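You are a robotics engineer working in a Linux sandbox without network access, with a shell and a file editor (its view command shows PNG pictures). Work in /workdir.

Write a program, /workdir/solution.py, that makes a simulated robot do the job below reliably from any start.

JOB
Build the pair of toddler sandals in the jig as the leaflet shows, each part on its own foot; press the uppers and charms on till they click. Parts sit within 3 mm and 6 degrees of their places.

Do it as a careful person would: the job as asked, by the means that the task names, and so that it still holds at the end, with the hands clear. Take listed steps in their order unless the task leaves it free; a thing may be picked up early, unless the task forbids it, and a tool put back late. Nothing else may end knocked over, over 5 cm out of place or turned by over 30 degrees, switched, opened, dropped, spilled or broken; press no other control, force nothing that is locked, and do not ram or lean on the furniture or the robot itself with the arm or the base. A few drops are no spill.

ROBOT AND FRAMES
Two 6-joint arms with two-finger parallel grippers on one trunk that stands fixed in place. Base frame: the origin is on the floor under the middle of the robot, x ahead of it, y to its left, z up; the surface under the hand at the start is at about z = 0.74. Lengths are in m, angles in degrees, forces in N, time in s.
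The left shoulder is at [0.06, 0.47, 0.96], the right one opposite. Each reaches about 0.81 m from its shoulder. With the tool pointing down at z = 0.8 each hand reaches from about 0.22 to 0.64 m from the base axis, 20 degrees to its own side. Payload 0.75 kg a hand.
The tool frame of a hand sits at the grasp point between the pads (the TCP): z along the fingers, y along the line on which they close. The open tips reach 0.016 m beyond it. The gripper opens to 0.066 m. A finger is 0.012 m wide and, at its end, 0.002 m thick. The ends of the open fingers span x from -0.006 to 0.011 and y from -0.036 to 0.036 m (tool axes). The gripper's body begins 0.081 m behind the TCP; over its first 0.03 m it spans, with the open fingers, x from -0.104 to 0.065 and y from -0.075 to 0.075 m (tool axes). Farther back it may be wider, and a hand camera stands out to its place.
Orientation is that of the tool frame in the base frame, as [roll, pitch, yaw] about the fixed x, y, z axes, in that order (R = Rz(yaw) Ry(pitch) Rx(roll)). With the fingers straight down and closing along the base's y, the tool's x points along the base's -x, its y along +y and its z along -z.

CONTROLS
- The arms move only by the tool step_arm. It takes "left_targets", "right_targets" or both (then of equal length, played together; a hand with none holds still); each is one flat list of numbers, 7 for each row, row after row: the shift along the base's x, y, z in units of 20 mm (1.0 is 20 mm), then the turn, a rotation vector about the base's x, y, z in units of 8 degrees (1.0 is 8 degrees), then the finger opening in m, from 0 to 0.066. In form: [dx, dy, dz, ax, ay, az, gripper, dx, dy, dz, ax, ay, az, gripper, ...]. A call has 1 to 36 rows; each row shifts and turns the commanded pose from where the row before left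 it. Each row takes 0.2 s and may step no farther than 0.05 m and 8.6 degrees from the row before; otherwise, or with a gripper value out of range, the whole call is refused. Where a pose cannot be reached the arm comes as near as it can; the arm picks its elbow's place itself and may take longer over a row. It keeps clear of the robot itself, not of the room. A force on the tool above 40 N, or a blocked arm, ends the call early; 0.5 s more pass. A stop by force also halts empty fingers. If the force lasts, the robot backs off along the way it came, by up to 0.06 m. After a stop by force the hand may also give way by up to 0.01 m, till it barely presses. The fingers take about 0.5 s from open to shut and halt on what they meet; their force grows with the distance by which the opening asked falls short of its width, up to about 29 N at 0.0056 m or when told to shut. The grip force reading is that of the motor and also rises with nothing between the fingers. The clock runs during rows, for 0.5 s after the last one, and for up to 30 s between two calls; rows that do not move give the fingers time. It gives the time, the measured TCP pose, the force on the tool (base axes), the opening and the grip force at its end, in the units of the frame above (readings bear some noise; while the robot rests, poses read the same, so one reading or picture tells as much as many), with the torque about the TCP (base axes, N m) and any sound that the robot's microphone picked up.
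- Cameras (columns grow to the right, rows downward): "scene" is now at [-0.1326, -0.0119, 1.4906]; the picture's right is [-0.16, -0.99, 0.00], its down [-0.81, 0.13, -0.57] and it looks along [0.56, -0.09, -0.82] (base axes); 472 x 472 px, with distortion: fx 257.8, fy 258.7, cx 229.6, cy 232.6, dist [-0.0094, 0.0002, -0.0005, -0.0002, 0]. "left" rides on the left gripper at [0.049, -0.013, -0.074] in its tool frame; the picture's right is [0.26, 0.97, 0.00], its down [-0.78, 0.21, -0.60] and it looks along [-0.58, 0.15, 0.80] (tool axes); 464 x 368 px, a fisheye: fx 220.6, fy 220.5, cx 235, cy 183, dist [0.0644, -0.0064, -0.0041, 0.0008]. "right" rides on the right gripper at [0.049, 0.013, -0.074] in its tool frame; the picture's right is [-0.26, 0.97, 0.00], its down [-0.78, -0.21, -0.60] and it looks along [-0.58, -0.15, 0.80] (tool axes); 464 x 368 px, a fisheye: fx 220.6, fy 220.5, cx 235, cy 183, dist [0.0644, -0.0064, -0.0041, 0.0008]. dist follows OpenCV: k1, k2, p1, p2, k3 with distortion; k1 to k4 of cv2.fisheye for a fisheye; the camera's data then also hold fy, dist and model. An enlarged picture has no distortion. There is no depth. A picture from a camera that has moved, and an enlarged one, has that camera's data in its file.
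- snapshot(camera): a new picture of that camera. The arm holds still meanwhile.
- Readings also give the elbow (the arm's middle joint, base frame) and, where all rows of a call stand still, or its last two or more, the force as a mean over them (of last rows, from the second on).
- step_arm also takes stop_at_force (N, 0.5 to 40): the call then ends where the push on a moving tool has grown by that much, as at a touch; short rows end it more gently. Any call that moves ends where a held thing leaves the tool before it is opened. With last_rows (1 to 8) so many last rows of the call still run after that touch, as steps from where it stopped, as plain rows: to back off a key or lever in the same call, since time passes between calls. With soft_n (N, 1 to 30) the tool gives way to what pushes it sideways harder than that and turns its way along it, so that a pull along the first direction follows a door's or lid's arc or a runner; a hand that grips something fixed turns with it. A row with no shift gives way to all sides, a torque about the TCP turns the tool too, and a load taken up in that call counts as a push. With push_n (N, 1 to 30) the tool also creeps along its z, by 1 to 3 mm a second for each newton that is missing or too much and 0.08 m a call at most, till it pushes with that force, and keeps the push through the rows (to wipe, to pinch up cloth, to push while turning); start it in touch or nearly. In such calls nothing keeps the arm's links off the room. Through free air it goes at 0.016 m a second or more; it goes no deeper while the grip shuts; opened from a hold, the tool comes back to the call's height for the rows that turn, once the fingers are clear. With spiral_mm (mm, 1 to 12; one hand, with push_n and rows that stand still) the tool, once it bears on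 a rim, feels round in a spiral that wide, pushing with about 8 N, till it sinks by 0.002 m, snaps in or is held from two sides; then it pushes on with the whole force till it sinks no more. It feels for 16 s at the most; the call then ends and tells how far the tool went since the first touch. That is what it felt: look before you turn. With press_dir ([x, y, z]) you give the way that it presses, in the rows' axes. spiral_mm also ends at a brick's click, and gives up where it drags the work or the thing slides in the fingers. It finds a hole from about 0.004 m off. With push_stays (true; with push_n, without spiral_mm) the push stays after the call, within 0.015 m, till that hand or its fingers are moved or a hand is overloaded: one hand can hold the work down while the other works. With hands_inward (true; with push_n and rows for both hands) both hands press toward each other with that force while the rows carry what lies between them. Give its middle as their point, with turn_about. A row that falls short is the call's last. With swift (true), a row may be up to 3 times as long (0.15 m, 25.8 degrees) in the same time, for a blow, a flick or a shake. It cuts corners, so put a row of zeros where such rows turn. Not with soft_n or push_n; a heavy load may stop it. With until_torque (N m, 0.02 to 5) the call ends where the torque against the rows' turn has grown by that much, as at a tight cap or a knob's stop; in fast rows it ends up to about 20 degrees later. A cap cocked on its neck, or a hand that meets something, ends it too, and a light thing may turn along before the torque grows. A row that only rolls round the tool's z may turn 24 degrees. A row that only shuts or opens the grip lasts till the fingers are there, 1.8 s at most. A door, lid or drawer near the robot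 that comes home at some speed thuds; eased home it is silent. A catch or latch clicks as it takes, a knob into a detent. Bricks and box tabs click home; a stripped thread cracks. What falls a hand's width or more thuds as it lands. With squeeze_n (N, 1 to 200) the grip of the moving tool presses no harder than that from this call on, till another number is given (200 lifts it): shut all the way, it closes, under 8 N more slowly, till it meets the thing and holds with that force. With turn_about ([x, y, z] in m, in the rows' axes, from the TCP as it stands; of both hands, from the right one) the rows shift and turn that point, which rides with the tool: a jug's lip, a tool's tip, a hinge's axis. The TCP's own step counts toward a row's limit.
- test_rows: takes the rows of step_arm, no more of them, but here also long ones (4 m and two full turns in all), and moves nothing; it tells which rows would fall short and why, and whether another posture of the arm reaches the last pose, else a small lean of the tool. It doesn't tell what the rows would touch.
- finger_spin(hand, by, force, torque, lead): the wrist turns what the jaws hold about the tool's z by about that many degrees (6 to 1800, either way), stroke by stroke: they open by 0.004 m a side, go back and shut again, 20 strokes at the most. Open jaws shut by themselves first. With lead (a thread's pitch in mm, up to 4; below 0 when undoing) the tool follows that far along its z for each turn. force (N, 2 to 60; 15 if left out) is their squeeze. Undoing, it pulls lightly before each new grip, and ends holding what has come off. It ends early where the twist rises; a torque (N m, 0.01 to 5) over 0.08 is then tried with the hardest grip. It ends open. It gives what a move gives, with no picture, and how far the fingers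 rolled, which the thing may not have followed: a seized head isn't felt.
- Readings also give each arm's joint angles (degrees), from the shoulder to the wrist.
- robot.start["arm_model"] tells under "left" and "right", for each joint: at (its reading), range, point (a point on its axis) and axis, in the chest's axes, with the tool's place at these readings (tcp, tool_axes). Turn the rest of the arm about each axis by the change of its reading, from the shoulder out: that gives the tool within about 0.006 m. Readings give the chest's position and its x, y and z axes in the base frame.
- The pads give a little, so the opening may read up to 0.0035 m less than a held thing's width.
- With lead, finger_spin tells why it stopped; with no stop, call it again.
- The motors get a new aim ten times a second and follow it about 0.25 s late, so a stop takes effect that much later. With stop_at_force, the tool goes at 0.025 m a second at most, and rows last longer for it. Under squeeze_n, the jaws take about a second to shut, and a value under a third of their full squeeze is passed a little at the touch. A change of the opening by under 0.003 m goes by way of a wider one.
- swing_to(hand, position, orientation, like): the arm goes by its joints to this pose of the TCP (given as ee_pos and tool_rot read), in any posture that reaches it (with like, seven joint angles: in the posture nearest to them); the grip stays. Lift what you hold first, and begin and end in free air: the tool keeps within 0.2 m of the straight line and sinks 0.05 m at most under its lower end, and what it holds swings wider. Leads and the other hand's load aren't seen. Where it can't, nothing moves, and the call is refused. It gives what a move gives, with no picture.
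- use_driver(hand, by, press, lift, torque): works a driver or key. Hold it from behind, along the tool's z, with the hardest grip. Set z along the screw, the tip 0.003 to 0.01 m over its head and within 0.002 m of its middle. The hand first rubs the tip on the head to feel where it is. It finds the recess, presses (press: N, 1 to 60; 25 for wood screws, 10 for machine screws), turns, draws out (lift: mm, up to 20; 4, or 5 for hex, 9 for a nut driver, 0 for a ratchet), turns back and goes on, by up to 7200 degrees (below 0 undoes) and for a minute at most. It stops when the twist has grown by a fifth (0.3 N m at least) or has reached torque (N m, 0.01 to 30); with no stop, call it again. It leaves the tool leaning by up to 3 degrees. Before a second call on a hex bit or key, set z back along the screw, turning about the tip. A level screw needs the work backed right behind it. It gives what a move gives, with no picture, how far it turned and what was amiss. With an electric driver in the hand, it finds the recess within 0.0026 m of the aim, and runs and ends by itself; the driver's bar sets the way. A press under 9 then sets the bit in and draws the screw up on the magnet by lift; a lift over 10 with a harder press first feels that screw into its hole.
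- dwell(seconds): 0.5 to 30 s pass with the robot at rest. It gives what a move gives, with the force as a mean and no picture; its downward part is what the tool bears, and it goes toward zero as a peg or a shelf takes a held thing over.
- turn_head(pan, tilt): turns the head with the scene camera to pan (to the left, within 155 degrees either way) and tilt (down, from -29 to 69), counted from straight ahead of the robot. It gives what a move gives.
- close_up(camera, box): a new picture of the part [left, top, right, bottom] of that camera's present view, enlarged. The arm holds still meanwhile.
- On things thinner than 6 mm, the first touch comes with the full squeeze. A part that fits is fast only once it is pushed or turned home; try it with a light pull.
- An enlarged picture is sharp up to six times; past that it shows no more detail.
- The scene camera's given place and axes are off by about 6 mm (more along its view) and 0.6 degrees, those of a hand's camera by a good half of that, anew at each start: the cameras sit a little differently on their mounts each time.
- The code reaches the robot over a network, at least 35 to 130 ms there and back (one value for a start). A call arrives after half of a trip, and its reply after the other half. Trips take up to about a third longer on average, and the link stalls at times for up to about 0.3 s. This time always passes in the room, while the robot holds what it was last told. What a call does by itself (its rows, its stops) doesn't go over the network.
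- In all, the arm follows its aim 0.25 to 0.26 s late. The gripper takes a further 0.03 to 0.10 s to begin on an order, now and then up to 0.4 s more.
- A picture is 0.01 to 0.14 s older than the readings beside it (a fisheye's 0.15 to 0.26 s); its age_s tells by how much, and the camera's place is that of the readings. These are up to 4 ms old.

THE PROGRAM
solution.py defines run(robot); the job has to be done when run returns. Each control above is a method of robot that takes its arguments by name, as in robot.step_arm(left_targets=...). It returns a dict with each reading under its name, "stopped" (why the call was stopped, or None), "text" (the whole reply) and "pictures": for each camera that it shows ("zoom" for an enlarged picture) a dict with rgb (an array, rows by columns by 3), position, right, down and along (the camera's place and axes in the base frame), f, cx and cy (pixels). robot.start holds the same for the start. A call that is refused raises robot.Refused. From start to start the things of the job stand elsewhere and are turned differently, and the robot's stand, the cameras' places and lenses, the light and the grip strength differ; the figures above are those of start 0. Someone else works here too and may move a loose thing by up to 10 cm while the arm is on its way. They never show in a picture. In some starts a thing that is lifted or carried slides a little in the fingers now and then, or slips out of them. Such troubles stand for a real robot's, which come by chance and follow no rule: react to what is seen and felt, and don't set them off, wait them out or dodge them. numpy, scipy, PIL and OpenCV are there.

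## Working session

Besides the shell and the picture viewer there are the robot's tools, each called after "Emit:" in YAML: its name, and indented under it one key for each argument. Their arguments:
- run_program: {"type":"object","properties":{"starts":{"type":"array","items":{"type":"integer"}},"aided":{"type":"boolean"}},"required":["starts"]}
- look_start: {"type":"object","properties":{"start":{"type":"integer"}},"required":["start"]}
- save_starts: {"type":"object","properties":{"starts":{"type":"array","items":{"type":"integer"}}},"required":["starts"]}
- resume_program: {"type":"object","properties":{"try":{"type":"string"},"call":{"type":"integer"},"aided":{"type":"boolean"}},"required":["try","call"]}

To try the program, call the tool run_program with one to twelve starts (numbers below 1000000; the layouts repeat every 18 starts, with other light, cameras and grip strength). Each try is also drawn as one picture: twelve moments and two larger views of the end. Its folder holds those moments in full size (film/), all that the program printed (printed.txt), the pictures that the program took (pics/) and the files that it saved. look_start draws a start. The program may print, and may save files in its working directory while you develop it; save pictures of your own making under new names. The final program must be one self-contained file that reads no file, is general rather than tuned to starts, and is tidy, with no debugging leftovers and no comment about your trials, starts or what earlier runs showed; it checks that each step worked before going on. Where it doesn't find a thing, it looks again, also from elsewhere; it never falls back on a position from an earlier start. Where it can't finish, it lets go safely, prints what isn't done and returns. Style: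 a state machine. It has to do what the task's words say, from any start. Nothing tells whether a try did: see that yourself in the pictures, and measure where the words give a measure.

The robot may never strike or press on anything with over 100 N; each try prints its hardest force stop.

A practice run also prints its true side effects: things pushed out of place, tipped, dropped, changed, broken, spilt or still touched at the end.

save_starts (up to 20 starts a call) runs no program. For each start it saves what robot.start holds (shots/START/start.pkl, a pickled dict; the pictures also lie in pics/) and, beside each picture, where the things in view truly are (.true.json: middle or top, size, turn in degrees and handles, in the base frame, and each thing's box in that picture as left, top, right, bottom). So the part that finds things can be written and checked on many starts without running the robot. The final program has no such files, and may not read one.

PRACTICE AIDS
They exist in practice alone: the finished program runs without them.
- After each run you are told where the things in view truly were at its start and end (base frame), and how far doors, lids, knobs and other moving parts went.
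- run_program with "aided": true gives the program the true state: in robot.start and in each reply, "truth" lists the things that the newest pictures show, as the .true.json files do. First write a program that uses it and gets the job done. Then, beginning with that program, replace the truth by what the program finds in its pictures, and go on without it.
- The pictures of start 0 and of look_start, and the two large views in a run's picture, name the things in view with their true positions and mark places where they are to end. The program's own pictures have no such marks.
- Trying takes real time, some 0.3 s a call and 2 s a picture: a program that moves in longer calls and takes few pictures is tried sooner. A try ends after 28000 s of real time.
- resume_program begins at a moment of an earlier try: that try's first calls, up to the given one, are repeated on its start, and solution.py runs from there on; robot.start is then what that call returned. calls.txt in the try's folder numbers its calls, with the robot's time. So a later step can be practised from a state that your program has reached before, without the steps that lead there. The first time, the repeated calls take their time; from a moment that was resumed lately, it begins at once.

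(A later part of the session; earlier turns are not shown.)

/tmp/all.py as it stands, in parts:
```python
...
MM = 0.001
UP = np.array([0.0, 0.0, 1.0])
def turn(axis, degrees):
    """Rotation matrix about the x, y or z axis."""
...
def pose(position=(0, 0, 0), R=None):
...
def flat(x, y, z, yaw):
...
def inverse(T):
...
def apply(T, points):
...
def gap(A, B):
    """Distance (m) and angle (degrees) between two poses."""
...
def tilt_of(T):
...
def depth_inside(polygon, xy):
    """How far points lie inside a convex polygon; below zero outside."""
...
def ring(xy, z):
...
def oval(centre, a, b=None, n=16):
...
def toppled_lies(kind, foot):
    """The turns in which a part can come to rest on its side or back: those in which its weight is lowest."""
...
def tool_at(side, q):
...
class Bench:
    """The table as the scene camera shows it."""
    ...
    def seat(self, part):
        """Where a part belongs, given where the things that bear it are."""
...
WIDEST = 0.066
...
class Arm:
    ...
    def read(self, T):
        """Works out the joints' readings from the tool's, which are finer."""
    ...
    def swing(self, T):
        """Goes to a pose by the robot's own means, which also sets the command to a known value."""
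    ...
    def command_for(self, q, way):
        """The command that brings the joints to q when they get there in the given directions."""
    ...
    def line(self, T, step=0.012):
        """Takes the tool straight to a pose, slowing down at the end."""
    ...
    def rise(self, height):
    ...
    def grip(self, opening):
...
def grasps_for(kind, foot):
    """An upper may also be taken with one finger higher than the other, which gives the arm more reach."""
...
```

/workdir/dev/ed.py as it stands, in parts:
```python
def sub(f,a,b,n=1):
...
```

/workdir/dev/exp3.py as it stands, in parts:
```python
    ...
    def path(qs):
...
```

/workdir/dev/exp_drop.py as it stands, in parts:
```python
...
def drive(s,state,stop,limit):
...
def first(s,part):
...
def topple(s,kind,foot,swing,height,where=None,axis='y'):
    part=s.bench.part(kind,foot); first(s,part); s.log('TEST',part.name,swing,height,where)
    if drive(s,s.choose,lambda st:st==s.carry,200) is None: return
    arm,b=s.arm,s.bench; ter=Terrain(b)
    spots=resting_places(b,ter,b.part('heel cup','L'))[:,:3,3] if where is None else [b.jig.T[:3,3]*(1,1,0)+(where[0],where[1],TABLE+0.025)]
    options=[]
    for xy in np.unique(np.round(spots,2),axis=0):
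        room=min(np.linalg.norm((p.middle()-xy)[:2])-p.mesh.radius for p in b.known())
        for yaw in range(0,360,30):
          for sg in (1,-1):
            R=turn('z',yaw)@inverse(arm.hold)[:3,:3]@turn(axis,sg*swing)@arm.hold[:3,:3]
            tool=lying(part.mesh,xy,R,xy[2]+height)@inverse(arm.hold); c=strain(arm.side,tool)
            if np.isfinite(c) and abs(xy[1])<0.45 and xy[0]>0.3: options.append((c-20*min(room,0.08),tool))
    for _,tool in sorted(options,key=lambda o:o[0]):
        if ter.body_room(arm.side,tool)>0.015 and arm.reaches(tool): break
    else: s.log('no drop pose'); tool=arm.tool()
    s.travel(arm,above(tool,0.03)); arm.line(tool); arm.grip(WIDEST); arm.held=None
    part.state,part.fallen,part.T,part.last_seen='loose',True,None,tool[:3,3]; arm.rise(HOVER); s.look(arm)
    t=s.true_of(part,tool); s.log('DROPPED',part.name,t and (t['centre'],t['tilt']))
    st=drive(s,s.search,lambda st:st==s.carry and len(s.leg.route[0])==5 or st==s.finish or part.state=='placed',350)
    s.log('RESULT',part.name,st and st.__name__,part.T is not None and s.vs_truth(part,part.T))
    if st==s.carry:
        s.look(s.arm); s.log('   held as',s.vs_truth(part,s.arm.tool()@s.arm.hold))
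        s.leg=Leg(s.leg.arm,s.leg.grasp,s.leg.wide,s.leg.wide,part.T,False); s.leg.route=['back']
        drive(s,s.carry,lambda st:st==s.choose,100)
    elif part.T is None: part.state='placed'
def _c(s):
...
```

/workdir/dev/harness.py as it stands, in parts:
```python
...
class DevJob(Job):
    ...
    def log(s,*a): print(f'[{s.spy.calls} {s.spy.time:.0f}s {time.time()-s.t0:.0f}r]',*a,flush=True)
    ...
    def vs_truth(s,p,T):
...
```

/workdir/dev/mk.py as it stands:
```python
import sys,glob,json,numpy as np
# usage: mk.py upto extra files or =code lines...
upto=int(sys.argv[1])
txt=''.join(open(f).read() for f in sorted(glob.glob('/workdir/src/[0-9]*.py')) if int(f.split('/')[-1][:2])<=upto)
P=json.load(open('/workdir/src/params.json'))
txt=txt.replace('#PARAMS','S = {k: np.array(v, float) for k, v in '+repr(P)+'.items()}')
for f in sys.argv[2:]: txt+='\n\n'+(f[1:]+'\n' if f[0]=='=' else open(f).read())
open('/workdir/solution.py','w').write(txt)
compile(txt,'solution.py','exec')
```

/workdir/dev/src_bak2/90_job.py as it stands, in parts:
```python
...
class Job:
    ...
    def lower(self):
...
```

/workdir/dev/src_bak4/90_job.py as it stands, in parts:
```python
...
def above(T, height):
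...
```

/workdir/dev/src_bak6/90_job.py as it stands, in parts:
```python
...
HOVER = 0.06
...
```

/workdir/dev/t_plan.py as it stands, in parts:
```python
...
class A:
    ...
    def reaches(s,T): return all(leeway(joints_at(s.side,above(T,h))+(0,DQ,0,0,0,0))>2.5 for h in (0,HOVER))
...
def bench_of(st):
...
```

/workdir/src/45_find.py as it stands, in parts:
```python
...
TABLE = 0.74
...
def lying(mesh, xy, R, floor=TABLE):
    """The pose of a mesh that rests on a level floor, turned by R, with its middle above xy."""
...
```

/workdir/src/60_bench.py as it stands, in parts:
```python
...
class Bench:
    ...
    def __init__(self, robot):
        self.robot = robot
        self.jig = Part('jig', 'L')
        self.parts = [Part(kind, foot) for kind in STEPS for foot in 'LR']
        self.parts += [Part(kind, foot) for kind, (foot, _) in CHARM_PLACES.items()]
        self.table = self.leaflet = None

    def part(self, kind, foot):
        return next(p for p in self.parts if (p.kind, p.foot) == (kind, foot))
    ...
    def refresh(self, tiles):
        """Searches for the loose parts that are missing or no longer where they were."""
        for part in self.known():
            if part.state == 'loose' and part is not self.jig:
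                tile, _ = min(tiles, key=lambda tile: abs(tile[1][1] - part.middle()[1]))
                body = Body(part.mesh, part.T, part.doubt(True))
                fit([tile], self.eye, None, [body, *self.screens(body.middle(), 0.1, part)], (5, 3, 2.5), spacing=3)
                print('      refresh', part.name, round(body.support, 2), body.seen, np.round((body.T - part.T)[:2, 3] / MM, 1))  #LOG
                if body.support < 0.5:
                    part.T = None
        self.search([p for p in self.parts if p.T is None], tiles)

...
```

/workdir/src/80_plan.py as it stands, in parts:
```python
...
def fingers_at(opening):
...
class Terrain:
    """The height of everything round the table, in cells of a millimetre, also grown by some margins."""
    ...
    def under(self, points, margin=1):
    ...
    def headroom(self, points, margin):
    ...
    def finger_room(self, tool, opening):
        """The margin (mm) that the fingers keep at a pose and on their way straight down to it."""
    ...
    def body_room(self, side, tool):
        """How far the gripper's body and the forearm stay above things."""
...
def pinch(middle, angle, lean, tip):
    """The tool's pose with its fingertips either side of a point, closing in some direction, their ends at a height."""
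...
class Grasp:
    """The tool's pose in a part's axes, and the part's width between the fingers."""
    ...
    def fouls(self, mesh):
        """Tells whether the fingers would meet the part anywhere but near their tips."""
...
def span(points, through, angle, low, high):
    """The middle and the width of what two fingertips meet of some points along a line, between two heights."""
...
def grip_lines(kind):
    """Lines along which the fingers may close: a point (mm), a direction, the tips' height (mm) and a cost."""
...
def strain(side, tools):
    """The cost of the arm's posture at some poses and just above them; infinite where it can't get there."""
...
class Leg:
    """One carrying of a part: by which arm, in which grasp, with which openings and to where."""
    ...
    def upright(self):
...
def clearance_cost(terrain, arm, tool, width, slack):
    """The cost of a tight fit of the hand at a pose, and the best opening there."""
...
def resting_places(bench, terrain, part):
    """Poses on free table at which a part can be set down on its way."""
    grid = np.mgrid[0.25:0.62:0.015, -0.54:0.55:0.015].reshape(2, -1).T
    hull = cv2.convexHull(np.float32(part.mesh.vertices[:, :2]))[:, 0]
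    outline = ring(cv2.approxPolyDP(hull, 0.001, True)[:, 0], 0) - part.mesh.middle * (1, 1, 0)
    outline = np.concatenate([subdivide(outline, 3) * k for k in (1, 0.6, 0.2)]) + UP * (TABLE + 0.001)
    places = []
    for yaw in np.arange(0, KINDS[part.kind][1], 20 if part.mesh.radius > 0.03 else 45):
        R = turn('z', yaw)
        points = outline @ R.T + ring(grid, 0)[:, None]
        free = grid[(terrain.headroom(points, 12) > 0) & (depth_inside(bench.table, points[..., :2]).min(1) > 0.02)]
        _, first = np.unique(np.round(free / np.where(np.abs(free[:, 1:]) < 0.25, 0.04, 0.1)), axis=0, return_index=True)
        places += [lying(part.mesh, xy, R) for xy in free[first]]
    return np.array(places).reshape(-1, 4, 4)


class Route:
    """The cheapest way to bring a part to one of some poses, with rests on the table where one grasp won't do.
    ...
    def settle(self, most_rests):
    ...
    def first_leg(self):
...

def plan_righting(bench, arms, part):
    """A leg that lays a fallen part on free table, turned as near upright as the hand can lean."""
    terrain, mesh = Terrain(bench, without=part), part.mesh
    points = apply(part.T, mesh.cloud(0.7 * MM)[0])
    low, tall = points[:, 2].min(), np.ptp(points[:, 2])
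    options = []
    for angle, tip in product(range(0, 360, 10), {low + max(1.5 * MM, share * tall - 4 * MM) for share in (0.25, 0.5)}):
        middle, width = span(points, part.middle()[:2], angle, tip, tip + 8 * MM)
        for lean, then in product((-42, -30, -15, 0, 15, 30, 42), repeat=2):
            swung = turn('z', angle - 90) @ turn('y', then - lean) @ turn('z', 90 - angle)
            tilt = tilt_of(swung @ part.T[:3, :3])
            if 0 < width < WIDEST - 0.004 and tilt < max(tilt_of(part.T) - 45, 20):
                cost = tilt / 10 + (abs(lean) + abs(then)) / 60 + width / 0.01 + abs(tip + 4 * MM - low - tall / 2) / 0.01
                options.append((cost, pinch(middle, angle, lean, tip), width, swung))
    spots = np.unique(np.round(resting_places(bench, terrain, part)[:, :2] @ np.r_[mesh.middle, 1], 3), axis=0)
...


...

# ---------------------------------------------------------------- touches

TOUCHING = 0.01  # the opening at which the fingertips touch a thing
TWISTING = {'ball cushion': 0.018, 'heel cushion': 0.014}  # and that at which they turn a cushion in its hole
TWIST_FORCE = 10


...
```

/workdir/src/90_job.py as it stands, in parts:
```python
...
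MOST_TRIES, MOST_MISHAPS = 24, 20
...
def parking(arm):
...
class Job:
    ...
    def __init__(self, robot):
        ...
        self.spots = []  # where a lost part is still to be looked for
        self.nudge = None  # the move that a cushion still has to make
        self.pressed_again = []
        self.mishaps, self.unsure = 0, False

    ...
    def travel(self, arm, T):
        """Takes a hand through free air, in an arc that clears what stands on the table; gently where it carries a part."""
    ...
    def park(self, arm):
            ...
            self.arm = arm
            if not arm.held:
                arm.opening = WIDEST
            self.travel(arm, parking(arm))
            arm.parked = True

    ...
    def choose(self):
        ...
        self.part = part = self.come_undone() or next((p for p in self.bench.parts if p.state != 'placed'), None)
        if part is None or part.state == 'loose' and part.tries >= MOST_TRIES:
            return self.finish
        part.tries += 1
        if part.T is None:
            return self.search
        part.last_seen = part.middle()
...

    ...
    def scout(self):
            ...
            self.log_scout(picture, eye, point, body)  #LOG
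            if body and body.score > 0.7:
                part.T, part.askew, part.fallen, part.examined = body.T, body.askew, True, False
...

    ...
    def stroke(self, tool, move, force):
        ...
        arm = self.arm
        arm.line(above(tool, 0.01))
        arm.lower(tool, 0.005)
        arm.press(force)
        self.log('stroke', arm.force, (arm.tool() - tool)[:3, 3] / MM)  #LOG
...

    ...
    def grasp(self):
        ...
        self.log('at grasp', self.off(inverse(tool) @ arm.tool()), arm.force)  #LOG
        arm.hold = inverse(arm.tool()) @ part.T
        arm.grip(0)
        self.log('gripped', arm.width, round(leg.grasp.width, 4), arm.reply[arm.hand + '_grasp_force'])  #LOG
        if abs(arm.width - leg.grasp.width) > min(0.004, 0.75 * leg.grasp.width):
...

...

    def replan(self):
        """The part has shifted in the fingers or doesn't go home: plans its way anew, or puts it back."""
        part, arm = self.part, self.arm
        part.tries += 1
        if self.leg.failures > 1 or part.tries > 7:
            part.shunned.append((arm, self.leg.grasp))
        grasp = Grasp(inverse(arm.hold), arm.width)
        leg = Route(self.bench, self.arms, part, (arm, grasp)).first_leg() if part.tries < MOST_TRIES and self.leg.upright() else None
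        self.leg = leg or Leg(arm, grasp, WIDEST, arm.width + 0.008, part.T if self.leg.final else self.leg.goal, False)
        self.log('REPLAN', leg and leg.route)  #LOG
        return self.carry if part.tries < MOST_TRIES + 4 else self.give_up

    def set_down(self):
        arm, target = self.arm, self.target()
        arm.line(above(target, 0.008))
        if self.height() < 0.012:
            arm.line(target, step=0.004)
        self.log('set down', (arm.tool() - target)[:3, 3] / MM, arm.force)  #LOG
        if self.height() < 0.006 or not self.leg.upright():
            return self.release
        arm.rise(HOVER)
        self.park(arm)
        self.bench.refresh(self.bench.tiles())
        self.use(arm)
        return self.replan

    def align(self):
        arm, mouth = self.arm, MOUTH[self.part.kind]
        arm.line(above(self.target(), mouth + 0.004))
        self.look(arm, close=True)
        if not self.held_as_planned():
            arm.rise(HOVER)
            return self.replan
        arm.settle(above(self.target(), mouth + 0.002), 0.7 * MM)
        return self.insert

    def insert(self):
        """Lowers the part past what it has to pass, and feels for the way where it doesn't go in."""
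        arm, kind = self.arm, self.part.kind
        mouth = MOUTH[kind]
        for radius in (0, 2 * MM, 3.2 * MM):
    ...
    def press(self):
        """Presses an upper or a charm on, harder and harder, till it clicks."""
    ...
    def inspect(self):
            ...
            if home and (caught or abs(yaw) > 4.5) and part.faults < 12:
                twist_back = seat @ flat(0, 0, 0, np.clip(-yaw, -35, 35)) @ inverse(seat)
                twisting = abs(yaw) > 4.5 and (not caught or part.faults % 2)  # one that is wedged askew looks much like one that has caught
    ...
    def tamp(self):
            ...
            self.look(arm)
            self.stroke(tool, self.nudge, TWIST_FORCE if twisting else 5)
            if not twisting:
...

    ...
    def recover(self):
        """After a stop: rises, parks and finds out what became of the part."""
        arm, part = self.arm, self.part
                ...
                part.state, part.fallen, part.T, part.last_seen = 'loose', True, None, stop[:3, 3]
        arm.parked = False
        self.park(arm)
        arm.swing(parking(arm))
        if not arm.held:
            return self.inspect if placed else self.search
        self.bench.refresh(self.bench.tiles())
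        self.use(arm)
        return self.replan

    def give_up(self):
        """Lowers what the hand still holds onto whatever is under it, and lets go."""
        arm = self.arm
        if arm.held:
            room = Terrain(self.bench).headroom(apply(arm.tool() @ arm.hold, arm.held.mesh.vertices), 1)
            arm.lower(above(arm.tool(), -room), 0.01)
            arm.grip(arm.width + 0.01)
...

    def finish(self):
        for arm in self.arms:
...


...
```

```bash
cd /workdir && cp -r src dev/src_bak7 && cat > /tmp/e.py <<'E'
import sys,re; sys.path.insert(0,'dev')
from ed import sub
s=open('src/80_plan.py').read()
a=s.index('def plan_righting'); b=s.index('# ---------------------------------------------------------------- touches')
new='''# ---------------------------------------------------------------- righting what has fallen or slid

SWINGS = (-42, -36, -30, -15, 0, 15, 30, 36, 42)  # the leans between which a hand turns a part


def lies_in(grasp):
    """The ways in which a part lies in a hand that closes level, the most upright first."""
    return sorted((turn('y', 180 + lean) @ grasp.T[:3, :3].T for lean in SWINGS), key=tilt_of)


def closing_lines(part):
    """The middle, direction, width and cost of lines along which the fingers can take a fallen part from outside."""
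    cloud, mirror = part.mesh.cloud(0.7 * MM)[0], 1 if part.shape[1] == 'L' else -1
    for x, y, angle, tip, cost in grip_lines(part.kind)[::3 if part.small else 1]:
        middle, width = span(cloud, np.array([x * mirror, y]) * MM, angle * mirror, tip * MM, (tip + 6) * MM)
        yield apply(part.T, np.r_[middle, (tip + 3) * MM]), part.T[:3, :3] @ turn('z', angle * mirror)[:, 0], width, cost / 2
    points = apply(part.T, cloud)
    height = (points[:, 2].min() + points[:, 2].max()) / 2
    for angle in range(0, 180, 10):
        middle, width = span(points, part.middle()[:2], angle, height - 4 * MM, height + 4 * MM)
        if width > max(5 * MM, 0.8 * span(points, part.middle()[:2], angle, 0, np.inf)[1]):
            yield np.r_[middle, height], turn('z', angle)[:, 0], width, 3 + width / 0.02


def plan_righting(bench, arms, part):
    """A leg that lays a fallen part on free table, turned as near upright as the hand can lean."""
    terrain, low = Terrain(bench, without=part), apply(part.T, part.mesh.vertices)[:, 2].min()
    most_tilt, options = max(tilt_of(part.T) - 45, 20), []
    for (middle, direction, width, cost), sign, lean in product(closing_lines(part), (1, -1), SWINGS):
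        if abs(direction[2]) < 0.6 and width < WIDEST - 0.004:
            ahead = np.cross(sign * direction, UP) / np.linalg.norm(direction[:2])
            tool = pose(middle, np.c_[ahead, sign * direction, np.cross(ahead, sign * direction)]) @ pinch((0, 0), 90, lean, -4 * MM)
            tool = above(tool, max(0, low + 1.5 * MM - apply(tool, fingers_at(width + 0.005))[:, 2].min()))
            grasp = Grasp(inverse(part.T) @ tool, width)
            tilt, tried = tilt_of(lies_in(grasp)[0]), sum(gap(grasp.T, other.T)[1] < 20 for _, other in part.shunned)
            if tilt < most_tilt:
                options.append((cost + tilt / 10 + abs(lean) / 40 + 2 * abs(direction[2]) + 3 * tried, grasp))
    spots = None
    for (_, grasp), arm in product(sorted(options, key=lambda option: option[0]), arms):
        if np.isfinite(strain(arm.side, part.T @ grasp.T)) and not grasp.fouls(part.mesh):
            cost, wide = clearance_cost(terrain, arm, part.T @ grasp.T, grasp.width, 0)
            if np.isfinite(cost):
                spots = open_spots(bench, terrain, part) if spots is None else spots
                leg = lay_down(terrain, arm, part, grasp, spots, most_tilt)
                if leg:
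                    leg.wide = wide
                    return leg
    return None


def open_spots(bench, terrain, part):
    """Points on free table, each with a cost that is lower where a part has more room to tumble."""
    spots = np.unique(np.round(resting_places(bench, terrain, part)[:, :2] @ np.r_[part.mesh.middle, 1], 3), axis=0)
    round_it = ring(oval((0, 0), part.mesh.radius + 0.02, n=24), TABLE + MM) + ring(spots, 0)[:, None]
    cramped = (terrain.under(round_it, 12) > TABLE + MM) | (depth_inside(bench.table, round_it[..., :2]) < 0.04)
    return list(zip(spots, 4 * cramped.mean(1)))


def lay_down(terrain, arm, part, grasp, spots, most_tilt):
    """A leg that ends with a part on one of some spots, as near upright as its grasp allows."""
    ajar, outline = min(grasp.width + 0.02, WIDEST), part.mesh.cloud(4 * MM)[0]
    for R in lies_in(grasp):
        if tilt_of(R) > most_tilt or not spots:
            break
        origin = lying(part.mesh, (0, 0), R)
        origin = above(origin, max(0, TABLE + MM - apply(origin @ grasp.T, fingers_at(ajar))[:, 2].min()))
        goals = np.array([flat(*xy, 0, yaw) @ origin for xy, _ in spots for yaw in range(0, 360, 30)])
        cost = strain(arm.side, goals @ grasp.T) + np.repeat([cramped for _, cramped in spots], 12)
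        for goal in goals[np.argsort(cost)[:min(60, np.isfinite(cost).sum())]]:
            tool = goal @ grasp.T
            if (terrain.headroom(apply(goal, outline), 12) > -MM and terrain.finger_room(tool, ajar) > 2
                    and terrain.body_room(arm.side, tool) > 0.008 and arm.reaches(tool)):
                leg = Leg(arm, grasp, WIDEST, ajar, goal, False)
                leg.route = ['righting', arm.hand, round(tilt_of(part.T)), round(tilt_of(goal)), goal[:2, 3], round(float(grasp.width), 4)]  #LOG
                return leg
    return None


'''
open('src/80_plan.py','w').write(s[:a]+new+s[b:])
sub('80_plan.py',"""TWISTING = {'ball cushion': 0.018, 'heel cushion': 0.014}  # and that at which they turn a cushion in its hole
TWIST_FORCE = 10
""","""TWISTING = {'ball cushion': 0.016, 'heel cushion': 0.012}  # and that at which they turn a cushion in its hole
""")
sub('80_plan.py',"""    grid = np.mgrid[0.25:0.62:0.015, -0.54:0.55:0.015].reshape(2, -1).T
""","""    grid = np.mgrid[0.25:0.62:0.015, -0.54:0.55:0.015].reshape(2, -1).T
    for point in bench.blocked:
        grid = grid[np.linalg.norm(grid - point[:2], axis=1) > 0.07]
""")
sub('60_bench.py',"""        self.table = self.leaflet = None
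""","""        self.table = self.leaflet = None
        self.blocked = []  # points at which a part could not be set down
""")
sub('60_bench.py','''no longer where they were."""
''','''no longer where they were."""
        self.blocked = []
''')
sub('90_job.py',"""        if part is None or part.state == 'loose' and part.tries >= MOST_TRIES:
            return self.finish
        part.tries += 1
        if part.T is None:
""","""        if part is None or part.state == 'loose' and part.tries >= MOST_TRIES:
            return self.finish
        part.tries += 1
        if part.T is None or self.bench.blocked:
""")
sub('90_job.py',"if body and body.score > 0.7:","if body and body.score > max(0.55, 0.75 - 0.05 * part.misses):")
sub('90_job.py',"""        arm.line(above(tool, 0.01))
        arm.lower(tool, 0.005)
""","""        arm.settle(above(tool, 0.008), 1.2 * MM)
        arm.lower(tool, 0.005)
""")
sub('90_job.py',"""        arm.hold = inverse(arm.tool()) @ part.T
        arm.grip(0)
""","""        arm.hold, self.taken_at = inverse(arm.tool()) @ part.T, arm.tool()
        if not leg.upright():
            part.shunned.append((arm, leg.grasp))
        arm.grip(0)
""")
sub('90_job.py',"""        self.nudge = None  # the move that a cushion still has to make
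""","""        self.nudge = None  # the move that a cushion still has to make
        self.taken_at = None  # the tool's pose where it took the part up
""")
s=open('src/90_job.py').read()
a=s.index('    def replan(self)'); b=s.index('    def align(self)')
s=s[:a]+'''    def replan(self):
        """The part has shifted in the fingers or doesn't go home: plans its way anew, or lays it down as it can."""
        part, arm = self.part, self.arm
        part.tries += 1
        if self.leg.failures > 1 or part.tries > 7:
            part.shunned.append((arm, self.leg.grasp))
        grasp, leg = Grasp(inverse(arm.hold), arm.width), None
        if part.tries < MOST_TRIES and self.leg.upright():
            leg = Route(self.bench, self.arms, part, (arm, grasp)).first_leg()
        if leg is None and part.tries < MOST_TRIES + 4:
            terrain = Terrain(self.bench)
            leg = lay_down(terrain, arm, part, grasp, open_spots(self.bench, terrain, part), 180)
        self.log('REPLAN', leg and leg.route)  #LOG
        self.leg = leg or self.leg
        return self.carry if leg else self.put_back

    def set_down(self):
        """Lowers the part onto the table. Where something is in the way, it is taken elsewhere."""
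        arm, target = self.arm, self.target()
        arm.line(above(target, 0.008))
        if self.height() < 0.018:
            arm.line(target, step=0.004)
            if self.height() > 0.003:
                arm.press(5)
        self.log('set down', (arm.tool() - target)[:3, 3] / MM, arm.force)  #LOG
        if self.height() < 0.006:
            return self.release
        self.bench.blocked.append(apply(self.leg.goal, self.part.mesh.middle))
        arm.rise(HOVER)
        return self.replan

    def put_back(self):
        """Lowers a part for which there is no way on to where it was taken up, and lets go."""
        arm, part = self.arm, self.part
        self.travel(arm, above(self.taken_at, HOVER))
        room = Terrain(self.bench).headroom(apply(arm.tool() @ arm.hold, part.mesh.vertices), 1)
        arm.lower(above(arm.tool(), -min(room, HOVER)), 0.01)
        arm.grip(arm.width + 0.01)
        part.state, part.fallen, part.T, part.last_seen, arm.held = 'loose', True, None, arm.tool()[:3, 3], None
        arm.rise(HOVER)
        return self.search

'''+s[b:]
a=s.index('        arm.parked = False\n        self.park(arm)\n        arm.swing(parking(arm))'); b=s.index('    def finish(self)')
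s=s[:a]+'''        arm.parked = False
        if arm.held:  # it stays over the table with its load
            arm.swing(tool_at(arm.side, arm.command_for(arm.q, 0)))
            self.bench.blocked.append(apply(self.leg.goal, part.mesh.middle))
            return self.replan
        self.park(arm)
        arm.swing(parking(arm))
        return self.inspect if placed else self.search

    def give_up(self):
        if self.arm.held:
            self.put_back()
        return self.finish

'''+s[b:]
open('src/90_job.py','w').write(s)
sub('90_job.py','"""After a stop: rises, parks and finds out what became of the part."""','"""After a stop: rises, gives the arm a known command again and finds out what became of the part."""')
sub('90_job.py',"np.clip(-yaw, -35, 35)","np.clip(-1.5 * yaw, -40, 40)")
sub('90_job.py',"TWIST_FORCE if twisting else 5","15 if twisting else 5")
sub('90_job.py',"""            if not arm.held:
                arm.opening = WIDEST
            self.travel(arm, parking(arm))""","""            arm.opening = WIDEST
            self.travel(arm, parking(arm))""")
E
python3 /tmp/e.py && grep -n "self.park(" src/90_job.py; cat dev/t_plan.py | head -40; cat dev/lib.py | head -40; grep -n "def toppled_lies" -A16 src/45_find.py
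```

```text
170:                self.park(other)
294:            self.park(arm)
628:        self.park(arm)
639:            self.park(arm)
exec(open('/workdir/dev/lib.py').read())
class A:
    def __init__(s,h): s.hand,s.side=h,SIDES[h]
    def reaches(s,T): return all(leeway(joints_at(s.side,above(T,h))+(0,DQ,0,0,0,0))>2.5 for h in (0,HOVER))
DQ=0
def bench_of(st):
    L=pickle.load(open(f'/workdir/dev/lay/{st}.pkl','rb')); b=Bench(None); b.table,b.leaflet=L['table'],L['leaflet']
    for p in [b.jig]+b.parts: p.T=L['parts'][p.kind,p.foot]
    return b
def why(b,arms,p):
    ter=Terrain(b,without=p); out=[]
    for name,Ts in (('src',[p.T]),('dst',b.seats(p))):
        n=[0,0,0]
        for a in arms:
            for g in grasps_for(*p.shape):
                for T in Ts:
                    if not np.isfinite(strain(a.side,T@g.T)): continue
                    n[0]+=1
                    if ter.body_room(a.side,T@g.T)>0.006:
                        n[1]+=1; n[2]+=bool(np.isfinite(clearance_cost(ter,a,T@g.T,g.width,2*(name=='dst'))[0]))
        out.append(f'{name}{n}')
    return f"{p.name} {np.round(p.T[:2,3],2)} {yaw_of(p.T):.0f} "+' '.join(out)
if __name__=='__main__':
  arms=[A('left'),A('right')]
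  for st in map(int,sys.argv[2:]):
    b=bench_of(st); out=[]; t0=time.time(); print('start',st,'jig',b.jig.T[:2,3],round(yaw_of(b.jig.T)))
    for p in b.parts:
        if p.T is None: p.T=b.seat(p); continue
        leg=Route(b,arms,p).first_leg()
        if leg is None: print('  NONE',st,why(b,arms,p))
        if sys.argv[1]=='v': print('  ',p.name,None if leg is None else (round(leg.total,1),leg.route))
        out.append(f"{p.foot}{''.join(w[0] for w in p.kind.split()) if ' ' in p.kind else p.kind[:4]}:"+('NONE' if leg is None else ''.join(r[0][0] for r in leg.route[::2])+f'{max(r[2] for r in leg.route):.0f}'+'*'*any(r[4]<6 for r in leg.route)))
        p.T=b.seat(p); p.state='placed'
    print('  ',' '.join(out),round(time.time()-t0))
import glob, json, pickle, sys, time
def _src(upto):
    txt=''.join(open(f).read() for f in sorted(glob.glob('/workdir/src/[0-9]*.py')) if int(f.split('/')[-1][:2])<=upto)
    return txt.replace('#PARAMS',"S = {k: np.array(v, float) for k, v in json.load(open('/workdir/src/params.json')).items()}")
exec(compile(_src(99),'/tmp/all.py','exec')); open('/tmp/all.py','w').write(_src(99))
exec(open('/workdir/dev/data.py').read())
np.set_printoptions(precision=2,suppress=True,linewidth=200)
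def overlay(pic,eye,bodies,scale=2,spacing=3,crop=None,found=True):
    im=cv2.resize(pic.raw,None,fx=scale,fy=scale,interpolation=cv2.INTER_CUBIC)
    e=Edges(pic,eye,bodies,spacing)
    if len(e.owner):
        e.locate(eye,bodies); e.search(2.5); m=e.misses()
        for p,w,d in zip(e.pixel,e.weight,m):
            c=(0,255,0) if (w>0.15 and abs(d)<1.2) else (255,0,255)
            cv2.circle(im,tuple(int(round(v*8)) for v in (p+0.5)*scale-0.5),6,c,-1,cv2.LINE_AA,3)
        if crop:
            sel=e.pixel if crop is True else e.pixel[e.owner==crop-1]
            c=(sel.min(0)+sel.max(0))/2; h=np.ptp(sel,axis=0).max()/2+10
            a=np.maximum((c-h)*scale,0).astype(int); b=((c+h)*scale).astype(int); im=im[a[1]:b[1],a[0]:b[0]]
    return im
def sheet(ims,out,cols=3,size=500,labels=None):
    rows=(len(ims)+cols-1)//cols; hh=min(size,max(int(size*im.shape[0]/im.shape[1]) for im in ims)); W=np.zeros((rows*hh,cols*size,3),np.uint8)
    for k,im in enumerate(ims):
        s=min(size/im.shape[1],hh/im.shape[0]); im=cv2.resize(im,None,fx=s,fy=s,interpolation=cv2.INTER_AREA if s<1 else cv2.INTER_CUBIC)[:hh,:size].copy()
        if labels: cv2.putText(im,str(labels[k]),(3,14),0,0.45,(255,0,0),1,cv2.LINE_AA)
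        W[(k//cols)*hh:(k//cols)*hh+im.shape[0],(k%cols)*size:(k%cols)*size+im.shape[1]]=im
    cv2.imwrite(out,W[...,::-1])
TNAME={'outsole':'outsole','midsole':'midsole','footbed':'footbed','toe cap':'toe cap','instep strap':'strap','heel cup':'heel cup'}
_M={}
def mesh_of(kind,foot='L',fresh=False):
    if fresh or (kind,foot) not in _M: _M[kind,foot]=build(kind,foot)
    return _M[kind,foot]
def kind_of(name):
    if name.endswith('cushion'): return name,'L'
    if name.endswith('charm'): return name.split()[0],'L'
    return TNAME[name.split(' ',1)[1]],name[0].upper()
def true_pose(t):
    k=kind_of(t['name']); m=mesh_of(*k)
    T=flat(t['centre'][0],t['centre'][1],0.74,t['yaw'])
    return k,T@pose((-m.middle[0],-m.middle[1],0))
80:def toppled_lies(kind, foot):
81-    """The turns in which a part can come to rest on its side or back: those in which its weight is lowest."""
82-    mesh, k = mesh_for(kind, foot), np.arange(1500) + 0.5
83-    z = 1 - k / 750
84-    ups = ring(np.sqrt(1 - z * z)[:, None] * np.c_[np.cos(2.39996 * k), np.sin(2.39996 * k)], z)
85-    centre = mesh.cloud(1.5 * MM)[0].mean(0) if kind in UPPERS else mesh.middle
86-    height = ((centre - mesh.vertices) @ ups.T).max(0)
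87-    rests = height <= np.where(ups @ ups.T > np.cos(np.radians(15)), height, np.inf).min(1)
88-    rests &= (z < 0.7) & ((z > -0.7) | (kind in UPPERS)) & (kind not in SOLES)
89-    return [Rotation.align_vectors([UP], [up])[0].as_matrix() for up in ups[rests]]
90-
91-
92-def rests_seen_as(mesh, T, picture, eye, terrain):
93-    """Bodies that a picture shows like a mesh at T: flat on what is lowest or highest under it, or aslant between."""
94-    middle, points = apply(T, mesh.middle), apply(T, mesh.cloud(2 * MM)[0])
95-    sight = (eye @ picture.mount)[:3, 3] - middle
96-    low, high = np.percentile(terrain.under(points), (15, 99.5))
```

```bash
cd /workdir && cat > dev/t_right.py <<'E'
exec(open('/workdir/dev/t_plan.py').read().split("if __name__")[0])
arms=[A('left'),A('right')]; rng=np.random.default_rng(1)
for st in (2,7):
  b=bench_of(st)
  for p in b.parts:
    if p.T is None: p.T=b.seat(p)
  for kind,foot in (('toe cap','R'),('strap','L'),('heel cup','L'),('star','L'),('ball cushion','L')):
    p=b.part(kind,foot); keep=p.T; lies=toppled_lies(*p.shape)
    if kind=='star': lies=lies[:2]+[turn('y',180)]
    if kind=='ball cushion': lies=lies[:2]
    spots=open_spots(b,Terrain(b,without=p),p)
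    for R in lies:
        out=[]; t0=time.time()
        for _ in range(3):
            xy=[s for s,c in spots if c<1 and 0.3<s[0]<0.55]; xy=xy[rng.integers(len(xy))]
            p.T=lying(p.mesh,xy,turn('z',rng.uniform(0,360))@R)
            leg=plan_righting(b,arms,p); out.append(leg and (leg.route[3],round(leg.route[5]*1e3),round(float(leg.grasp.T[0,1]),2)))
        print(st,kind,round(tilt_of(R)),'x-slope',round(R[2,0],2),out,round((time.time()-t0)/3,1),flush=True)
    p.T=keep
  p=b.part('midsole','L'); p.state='held'
  for lean in (-60,-45,53,70):
    g=[g for g in grasps_for(*p.shape) if abs(np.degrees(np.arcsin(g.T[2,0]))-22)<1][0]
    g=Grasp(g.T@pose((0,0,.012))@pose(R=turn('y',lean-22))@pose((0,0,-.012)),g.width); t0=time.time(); ter=Terrain(b)
    leg=lay_down(ter,arms[0],p,g,open_spots(b,ter,p),180); print('slid',lean,leg and leg.route,round(time.time()-t0,1))
E
python3 dev/t_right.py
```

```text
2 toe cap 91 x-slope 0.01 [(13, 61, 1.0), (7, 61, 1.0), (7, 61, 1.0)] 0.6
2 toe cap 137 x-slope -0.02 [(53, 61, 1.0), (53, 61, 1.0), (53, 61, -1.0)] 0.6
2 strap 90 x-slope 0.03 [(6, 58, -1.0), (12, 58, 1.0), (6, 58, 1.0)] 0.5
2 strap 91 x-slope 0.01 [(29, 59, 0.88), (29, 59, -0.88), (37, 59, 0.82)] 0.5
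2 strap 144 x-slope 0.02 [(60, 58, 1.0), (60, 58, 1.0), (60, 58, 1.0)] 0.4
2 strap 146 x-slope -0.56 [(95, 58, -1.0), (97, 58, 1.0), (95, 58, -1.0)] 0.4
2 strap 152 x-slope 0.39 [(82, 58, 1.0), (82, 58, 1.0), (88, 58, 1.0)] 0.4
2 strap 160 x-slope 0.13 [(89, 58, -1.0), (89, 58, -1.0), (89, 58, -1.0)] 0.4
2 heel cup 89 x-slope 0.25 [(5, 49, 1.0), (11, 49, 1.0), (5, 49, 1.0)] 0.7
2 heel cup 93 x-slope -0.13 [(9, 49, 1.0), (9, 49, -1.0), (9, 49, 1.0)] 0.7
2 heel cup 158 x-slope -0.0 [(74, 49, 1.0), (74, 49, -1.0), (74, 49, 1.0)] 0.7
2 star 89 x-slope 0.56 [(5, 21, -0.95), (5, 21, -0.95), (5, 21, 0.95)] 0.3
2 star 90 x-slope 0.96 [(6, 21, -0.59), (12, 21, -0.59), (6, 21, -0.0)] 0.3
2 star 180 x-slope -0.0 [(96, 21, 0.0), (96, 21, 0.59), (96, 21, -0.0)] 0.4
2 ball cushion 90 x-slope 1.0 [(6, 29, 0.0), (6, 29, -0.0), (12, 29, 0.0)] 0.3
2 ball cushion 90 x-slope -0.99 [(6, 29, 0.0), (6, 29, 0.0), (6, 29, 0.0)] 0.3
slid -60 ['righting', 'left', 0, 18, array([0.46, 0.28]), 0.0479] 0.9
slid -45 ['righting', 'left', 0, 3, array([0.46, 0.28]), 0.0479] 0.9
slid 53 ['righting', 'left', 0, 11, array([0.46, 0.28]), 0.0479] 0.9
slid 70 ['righting', 'left', 0, 28, array([0.46, 0.28]), 0.0479] 0.9
7 toe cap 91 x-slope 0.01 [(7, 61, -1.0), (7, 61, 1.0), (7, 61, 1.0)] 0.6
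7 toe cap 137 x-slope -0.02 [(53, 61, 1.0), (53, 61, -1.0), (53, 61, -1.0)] 0.6
7 strap 90 x-slope 0.03 [(6, 58, -1.0), (33, 59, -0.88), (6, 58, 1.0)] 0.5
7 strap 91 x-slope 0.01 [(34, 59, -0.84), (37, 59, 0.82), (19, 56, 0.97)] 0.5
7 strap 144 x-slope 0.02 [(81, 61, 0.73), (60, 58, -1.0), (72, 58, 1.0)] 0.4
7 strap 146 x-slope -0.56 [(95, 58, -1.0), (95, 58, -1.0), (95, 58, -1.0)] 0.4
7 strap 152 x-slope 0.39 [(82, 58, -1.0), (82, 58, 1.0), (82, 58, -1.0)] 0.4
7 strap 160 x-slope 0.13 [(89, 58, -1.0), (89, 58, -1.0), (89, 58, -1.0)] 0.4
7 heel cup 89 x-slope 0.25 [(32, 49, 1.0), (5, 49, 1.0), (5, 49, 1.0)] 0.7
7 heel cup 93 x-slope -0.13 [(21, 49, 1.0), (9, 49, -1.0), (9, 49, 1.0)] 0.7
7 heel cup 158 x-slope -0.0 [(74, 49, -1.0), (74, 49, 1.0), (74, 49, 1.0)] 0.7
7 star 89 x-slope 0.56 [(5, 21, -0.95), (5, 21, -0.95), (5, 21, 0.95)] 0.3
7 star 90 x-slope 0.96 [(6, 21, -0.0), (6, 21, -0.0), (6, 21, 0.0)] 0.3
7 star 180 x-slope -0.0 [(96, 21, 0.59), (96, 21, 0.0), (96, 21, 0.0)] 0.3
7 ball cushion 90 x-slope 1.0 [(6, 29, -0.0), (33, 29, 0.0), (6, 29, -0.0)] 0.4
7 ball cushion 90 x-slope -0.99 [(12, 29, 0.0), (6, 29, -0.0), (6, 29, -0.0)] 0.3
slid -60 ['righting', 'left', 0, 18, array([0.34, 0.28]), 0.0479] 0.9
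slid -45 ['righting', 'left', 0, 3, array([0.34, 0.28]), 0.0479] 0.9
slid 53 ['righting', 'left', 0, 11, array([0.34, 0.28]), 0.0479] 0.9
slid 70 ['righting', 'left', 0, 28, array([0.34, 0.28]), 0.0479] 1.0
```

```bash
cd /workdir && sed -i "s/    elif part.T is None: part.state='placed'/    elif part.T is None: part.state,part.T='placed',nominal(b,part)/" dev/exp_drop.py && cat > dev/exp_b.py <<'E'
def slide(s,kind,foot,angle):
    part=s.bench.part(kind,foot); first(s,part); s.log('TEST slide',part.name,angle)
    if drive(s,s.choose,lambda st:st==s.carry,200) is None: return
    arm=s.arm; arm.line(above(s.taken_at,0.002))
    lean=np.degrees(np.arcsin(s.leg.grasp.T[2,0]))
    T=above(s.taken_at,0.002)@pose((0,0,.012))@pose(R=turn('y',-angle))@pose((0,0,-.012))
    if arm.reaches(T): arm.line(T)
    else: s.log('cannot slide')
    arm.rise(HOVER)
    drive(s,s.carry,lambda st:st==s.choose and part.state=='placed',300); s.log('RESULT',part.name,part.state,s.vs_truth(part,part.T))
def SCRIPT(s):
    b=s.bench; k=int(abs(b.jig.T[0,3])*1e4)%2
    slide(s,'outsole','RL'[k],45)
    Bench.seat=nominal
    tests=[('toe cap','R',70,0.03),('flower','R',65,0.06),('strap','L',60,0.04),('star','L',70,0.08),('heel cup','L',70,0.03)]
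    for t in (tests if k else tests[::-1]):
        if s.spy.time<1300: topple(s,*t)
E
python3 dev/mk.py 99 dev/harness.py dev/exp_drop.py dev/exp_b.py "=LIMIT=3000"
```

```text
(no output)
```

Emit:
run_program:
  starts: [18,21,24,34]
  aided: true

```text
start 18: the program ran to its end; ended at 1121 s after 660 calls; force stops 0; side effects: none; picture: runs/027_start18/film.png
truly, at the start (base frame, m): left outsole middle [0.469, 0.074, 0.755], turned -89.0 degrees; left midsole middle [0.459, -0.425, 0.744], turned -94.0 degrees; left footbed middle [0.44, 0.287, 0.744], turned -90.0 degrees; heel cushion middle [0.453, 0.195, 0.744], turned 61.0 degrees; ball cushion middle [0.297, -0.048, 0.744], turned -149.0 degrees; right outsole middle [0.365, -0.563, 0.755], turned -19.0 degrees; right midsole middle [0.615, 0.168, 0.744], turned 86.0 degrees; right footbed middle [0.48, -0.295, 0.744], turned -92.0 degrees; heel cushion middle [0.352, -0.284, 0.744], turned -2.0 degrees; ball cushion middle [0.311, 0.011, 0.744], turned 110.0 degrees; left toe cap middle [0.316, -0.428, 0.757], turned -82.0 degrees; clover charm middle [0.264, -0.447, 0.744], turned 156.0 degrees; left instep strap middle [0.371, 0.41, 0.762], turned 98.0 degrees; star charm middle [0.264, 0.147, 0.744], turned -43.0 degrees; left heel cup middle [0.291, -0.292, 0.76], turned 110.0 degrees; right toe cap middle [0.276, 0.229, 0.757], turned 2.0 degrees
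truly, at the end (base frame, m): left outsole middle [0.469, 0.074, 0.755], turned -89.0 degrees; left midsole middle [0.459, -0.425, 0.744], turned -94.0 degrees; left footbed middle [0.44, 0.287, 0.744], turned -90.0 degrees; heel cushion middle [0.453, 0.195, 0.744], turned 61.0 degrees; ball cushion middle [0.297, -0.048, 0.744], turned -149.0 degrees; right outsole middle [0.46, -0.166, 0.765], turned -90.0 degrees; right midsole middle [0.615, 0.168, 0.744], turned 86.0 degrees; right footbed middle [0.48, -0.295, 0.744], turned -92.0 degrees; heel cushion middle [0.351, -0.283, 0.744], turned -2.0 degrees; ball cushion middle [0.311, 0.011, 0.744], turned 110.0 degrees; left toe cap middle [0.316, -0.428, 0.757], turned -82.0 degrees; clover charm middle [0.264, -0.447, 0.744], turned 156.0 degrees; left instep strap middle [0.376, 0.197, 0.762], turned -26.0 degrees; star charm middle [0.525, 0.404, 0.744], turned 145.0 degrees; left heel cup middle [0.35, -0.56, 0.752], turned 170.0 degrees; right toe cap middle [0.537, 0.346, 0.757], turned -25.0 degrees
not done: right toe cap, left outsole, left midsole, right midsole, left ball cushion, right ball cushion, left heel cushion, right heel cushion, left footbed, right footbed, left toe cap, right heel cup, left strap, right strap, left clover, left star, right flower, right heart, a part that popped

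start 21: the program ran to its end; ended at 1183 s after 646 calls; force stops 0; side effects: sd flower on the floor; picture: runs/027_start21/film.png
truly, at the start (base frame, m): left outsole middle [0.526, 0.121, 0.755], turned -96.0 degrees; left midsole middle [0.535, -0.332, 0.744], turned -88.0 degrees; left footbed middle [0.568, 0.36, 0.744], turned 176.0 degrees; heel cushion middle [0.345, -0.022, 0.744], turned 101.0 degrees; ball cushion middle [0.351, 0.039, 0.744], turned -179.0 degrees; right outsole middle [0.608, -0.463, 0.755], turned -67.0 degrees; right midsole middle [0.523, 0.228, 0.744], turned -93.0 degrees; right footbed middle [0.533, -0.249, 0.744], turned -91.0 degrees; heel cushion middle [0.304, -0.111, 0.744], turned -126.0 degrees; ball cushion middle [0.308, 0.114, 0.744], turned -113.0 degrees; left toe cap middle [0.342, -0.444, 0.757], turned -167.0 degrees; clover charm middle [0.36, -0.09, 0.744], turned -134.0 degrees; left instep strap middle [0.328, 0.451, 0.762], turned 125.0 degrees; star charm middle [0.288, -0.043, 0.744], turned -147.0 degrees; left heel cup middle [0.39, -0.274, 0.76], turned 179.0 degrees; right toe cap middle [0.38, 0.22, 0.757], turned -94.0 degrees
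truly, at the end (base frame, m): left outsole middle [0.526, 0.121, 0.755], turned -96.0 degrees; left midsole middle [0.535, -0.332, 0.744], turned -88.0 degrees; left footbed middle [0.568, 0.36, 0.744], turned 176.0 degrees; heel cushion middle [0.345, -0.022, 0.744], turned 101.0 degrees; ball cushion middle [0.351, 0.039, 0.744], turned -179.0 degrees; right outsole middle [0.509, -0.117, 0.765], turned -90.0 degrees; right midsole middle [0.523, 0.228, 0.744], turned -93.0 degrees; right footbed middle [0.533, -0.249, 0.744], turned -91.0 degrees; heel cushion middle [0.304, -0.111, 0.744], turned -126.0 degrees; left toe cap middle [0.342, -0.444, 0.757], turned -167.0 degrees; clover charm middle [0.36, -0.09, 0.744], turned -134.0 degrees; left instep strap middle [0.438, 0.356, 0.762], turned 150.0 degrees; star charm middle [0.352, -0.357, 0.744], turned 161.0 degrees; left heel cup middle [0.551, -0.453, 0.76], turned -32.0 degrees; right toe cap middle [0.326, 0.116, 0.761], turned 4.0 degrees; flower charm middle [0.19, 0.316, 0.01], turned 138.0 degrees
not done: right toe cap, left outsole, left midsole, right midsole, left ball cushion, right ball cushion, left heel cushion, right heel cushion, left footbed, right footbed, left toe cap, left heel cup, right heel cup, left strap, right strap, left clover, left star, right heart, a part that popped

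start 24: the program ran to its end; ended at 1626 s after 869 calls; force stops 0; side effects: sd strap l on the floor; sd toe r on the floor; picture: runs/027_start24/film.png
truly, at the start (base frame, m): left outsole middle [0.549, 0.179, 0.755], turned -98.0 degrees; left midsole middle [0.551, -0.299, 0.744], turned -80.0 degrees; left footbed middle [0.738, 0.354, 0.744], turned 146.0 degrees; heel cushion middle [0.348, -0.238, 0.744], turned -119.0 degrees; ball cushion middle [0.386, -0.009, 0.744], turned 163.0 degrees; right outsole middle [0.698, -0.435, 0.755], turned 104.0 degrees; right midsole middle [0.433, 0.325, 0.744], turned -92.0 degrees; right footbed middle [0.56, -0.204, 0.744], turned -88.0 degrees; heel cushion middle [0.411, -0.486, 0.744], turned -43.0 degrees; ball cushion middle [0.386, -0.105, 0.744], turned -106.0 degrees; left toe cap middle [0.366, -0.337, 0.757], turned -139.0 degrees; clover charm middle [0.369, -0.182, 0.744], turned 91.0 degrees; left instep strap middle [0.392, 0.068, 0.762], turned 46.0 degrees; star charm middle [0.39, 0.135, 0.744], turned 7.0 degrees; left heel cup middle [0.418, -0.239, 0.76], turned 100.0 degrees; right toe cap middle [0.5, 0.434, 0.757], turned 174.0 degrees
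truly, at the end (base frame, m): left outsole middle [0.549, 0.179, 0.755], turned -98.0 degrees; left midsole middle [0.551, -0.299, 0.744], turned -80.0 degrees; left footbed middle [0.738, 0.354, 0.744], turned 146.0 degrees; heel cushion middle [0.348, -0.238, 0.744], turned -119.0 degrees; ball cushion middle [0.386, -0.009, 0.744], turned 163.0 degrees; right outsole middle [0.559, -0.066, 0.765], turned -89.0 degrees; right midsole middle [0.433, 0.325, 0.744], turned -92.0 degrees; right footbed middle [0.56, -0.204, 0.744], turned -88.0 degrees; heel cushion middle [0.409, -0.487, 0.744], turned -43.0 degrees; ball cushion middle [0.386, -0.105, 0.744], turned -106.0 degrees; left toe cap middle [0.366, -0.337, 0.757], turned -139.0 degrees; clover charm middle [0.355, -0.16, 0.744], turned 104.0 degrees; left heel cup middle [0.443, -0.435, 0.76], turned -174.0 degrees; right toe cap middle [0.316, 0.208, 0.009], turned 91.0 degrees; flower charm middle [0.425, 0.218, 0.744], turned -123.0 degrees; right instep strap middle [0.578, -0.398, 0.762], turned 76.0 degrees
not done: left outsole, left midsole, right midsole, left ball cushion, right ball cushion, left heel cushion, right heel cushion, left footbed, right footbed, left toe cap, left heel cup, right heel cup, right strap, left clover, left star, right flower, right heart, a part that popped may not have

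start 34: the program ran to its end; ended at 1152 s after 814 calls; force stops 0; side effects: none; picture: runs/027_start34/film.png
truly, at the start (base frame, m): left outsole middle [0.491, 0.029, 0.755], turned -90.0 degrees; left midsole middle [0.569, -0.546, 0.744], turned 177.0 degrees; left footbed middle [0.523, 0.321, 0.744], turned 47.0 degrees; heel cushion middle [0.242, 0.09, 0.744], turned 60.0 degrees; ball cushion middle [0.451, 0.117, 0.744], turned 41.0 degrees; right outsole middle [0.368, -0.643, 0.755], turned 83.0 degrees; right midsole middle [0.573, 0.144, 0.744], turned -65.0 degrees; right footbed middle [0.461, -0.326, 0.744], turned -94.0 degrees; heel cushion middle [0.249, 0.005, 0.744], turned 125.0 degrees; ball cushion middle [0.281, -0.141, 0.744], turned -157.0 degrees; left toe cap middle [0.285, -0.41, 0.757], turned 143.0 degrees; clover charm middle [0.425, -0.39, 0.744], turned -101.0 degrees; left instep strap middle [0.298, -0.071, 0.762], turned -18.0 degrees; star charm middle [0.258, 0.16, 0.744], turned 125.0 degrees; left heel cup middle [0.278, -0.314, 0.76], turned 178.0 degrees; right toe cap middle [0.325, 0.283, 0.757], turned 165.0 degrees
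truly, at the end (base frame, m): left outsole middle [0.461, -0.103, 0.765], turned -90.0 degrees; left midsole middle [0.569, -0.546, 0.744], turned 177.0 degrees; left footbed middle [0.523, 0.321, 0.744], turned 47.0 degrees; heel cushion middle [0.242, 0.09, 0.744], turned 60.0 degrees; ball cushion middle [0.451, 0.117, 0.744], turned 41.0 degrees; right outsole middle [0.368, -0.643, 0.755], turned 83.0 degrees; right midsole middle [0.573, 0.144, 0.744], turned -65.0 degrees; right footbed middle [0.461, -0.326, 0.744], turned -94.0 degrees; heel cushion middle [0.235, 0.031, 0.744], turned 57.0 degrees; ball cushion middle [0.281, -0.141, 0.744], turned -157.0 degrees; left toe cap middle [0.285, -0.41, 0.757], turned 143.0 degrees; clover charm middle [0.425, -0.39, 0.744], turned -101.0 degrees; left instep strap middle [0.246, 0.017, 0.752], turned 15.0 degrees; star charm middle [0.59, -0.03, 0.75], turned -99.0 degrees; left heel cup middle [0.452, -0.521, 0.76], turned 173.0 degrees; right toe cap middle [0.334, 0.187, 0.757], turned -31.0 degrees
not done: left heel cup, right outsole, left midsole, right midsole, left ball cushion, right ball cushion, left heel cushion, right heel cushion, left footbed, right footbed, right toe cap, left toe cap, right heel cup, left strap, right strap, left clover, left star, right flower, right heart
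```

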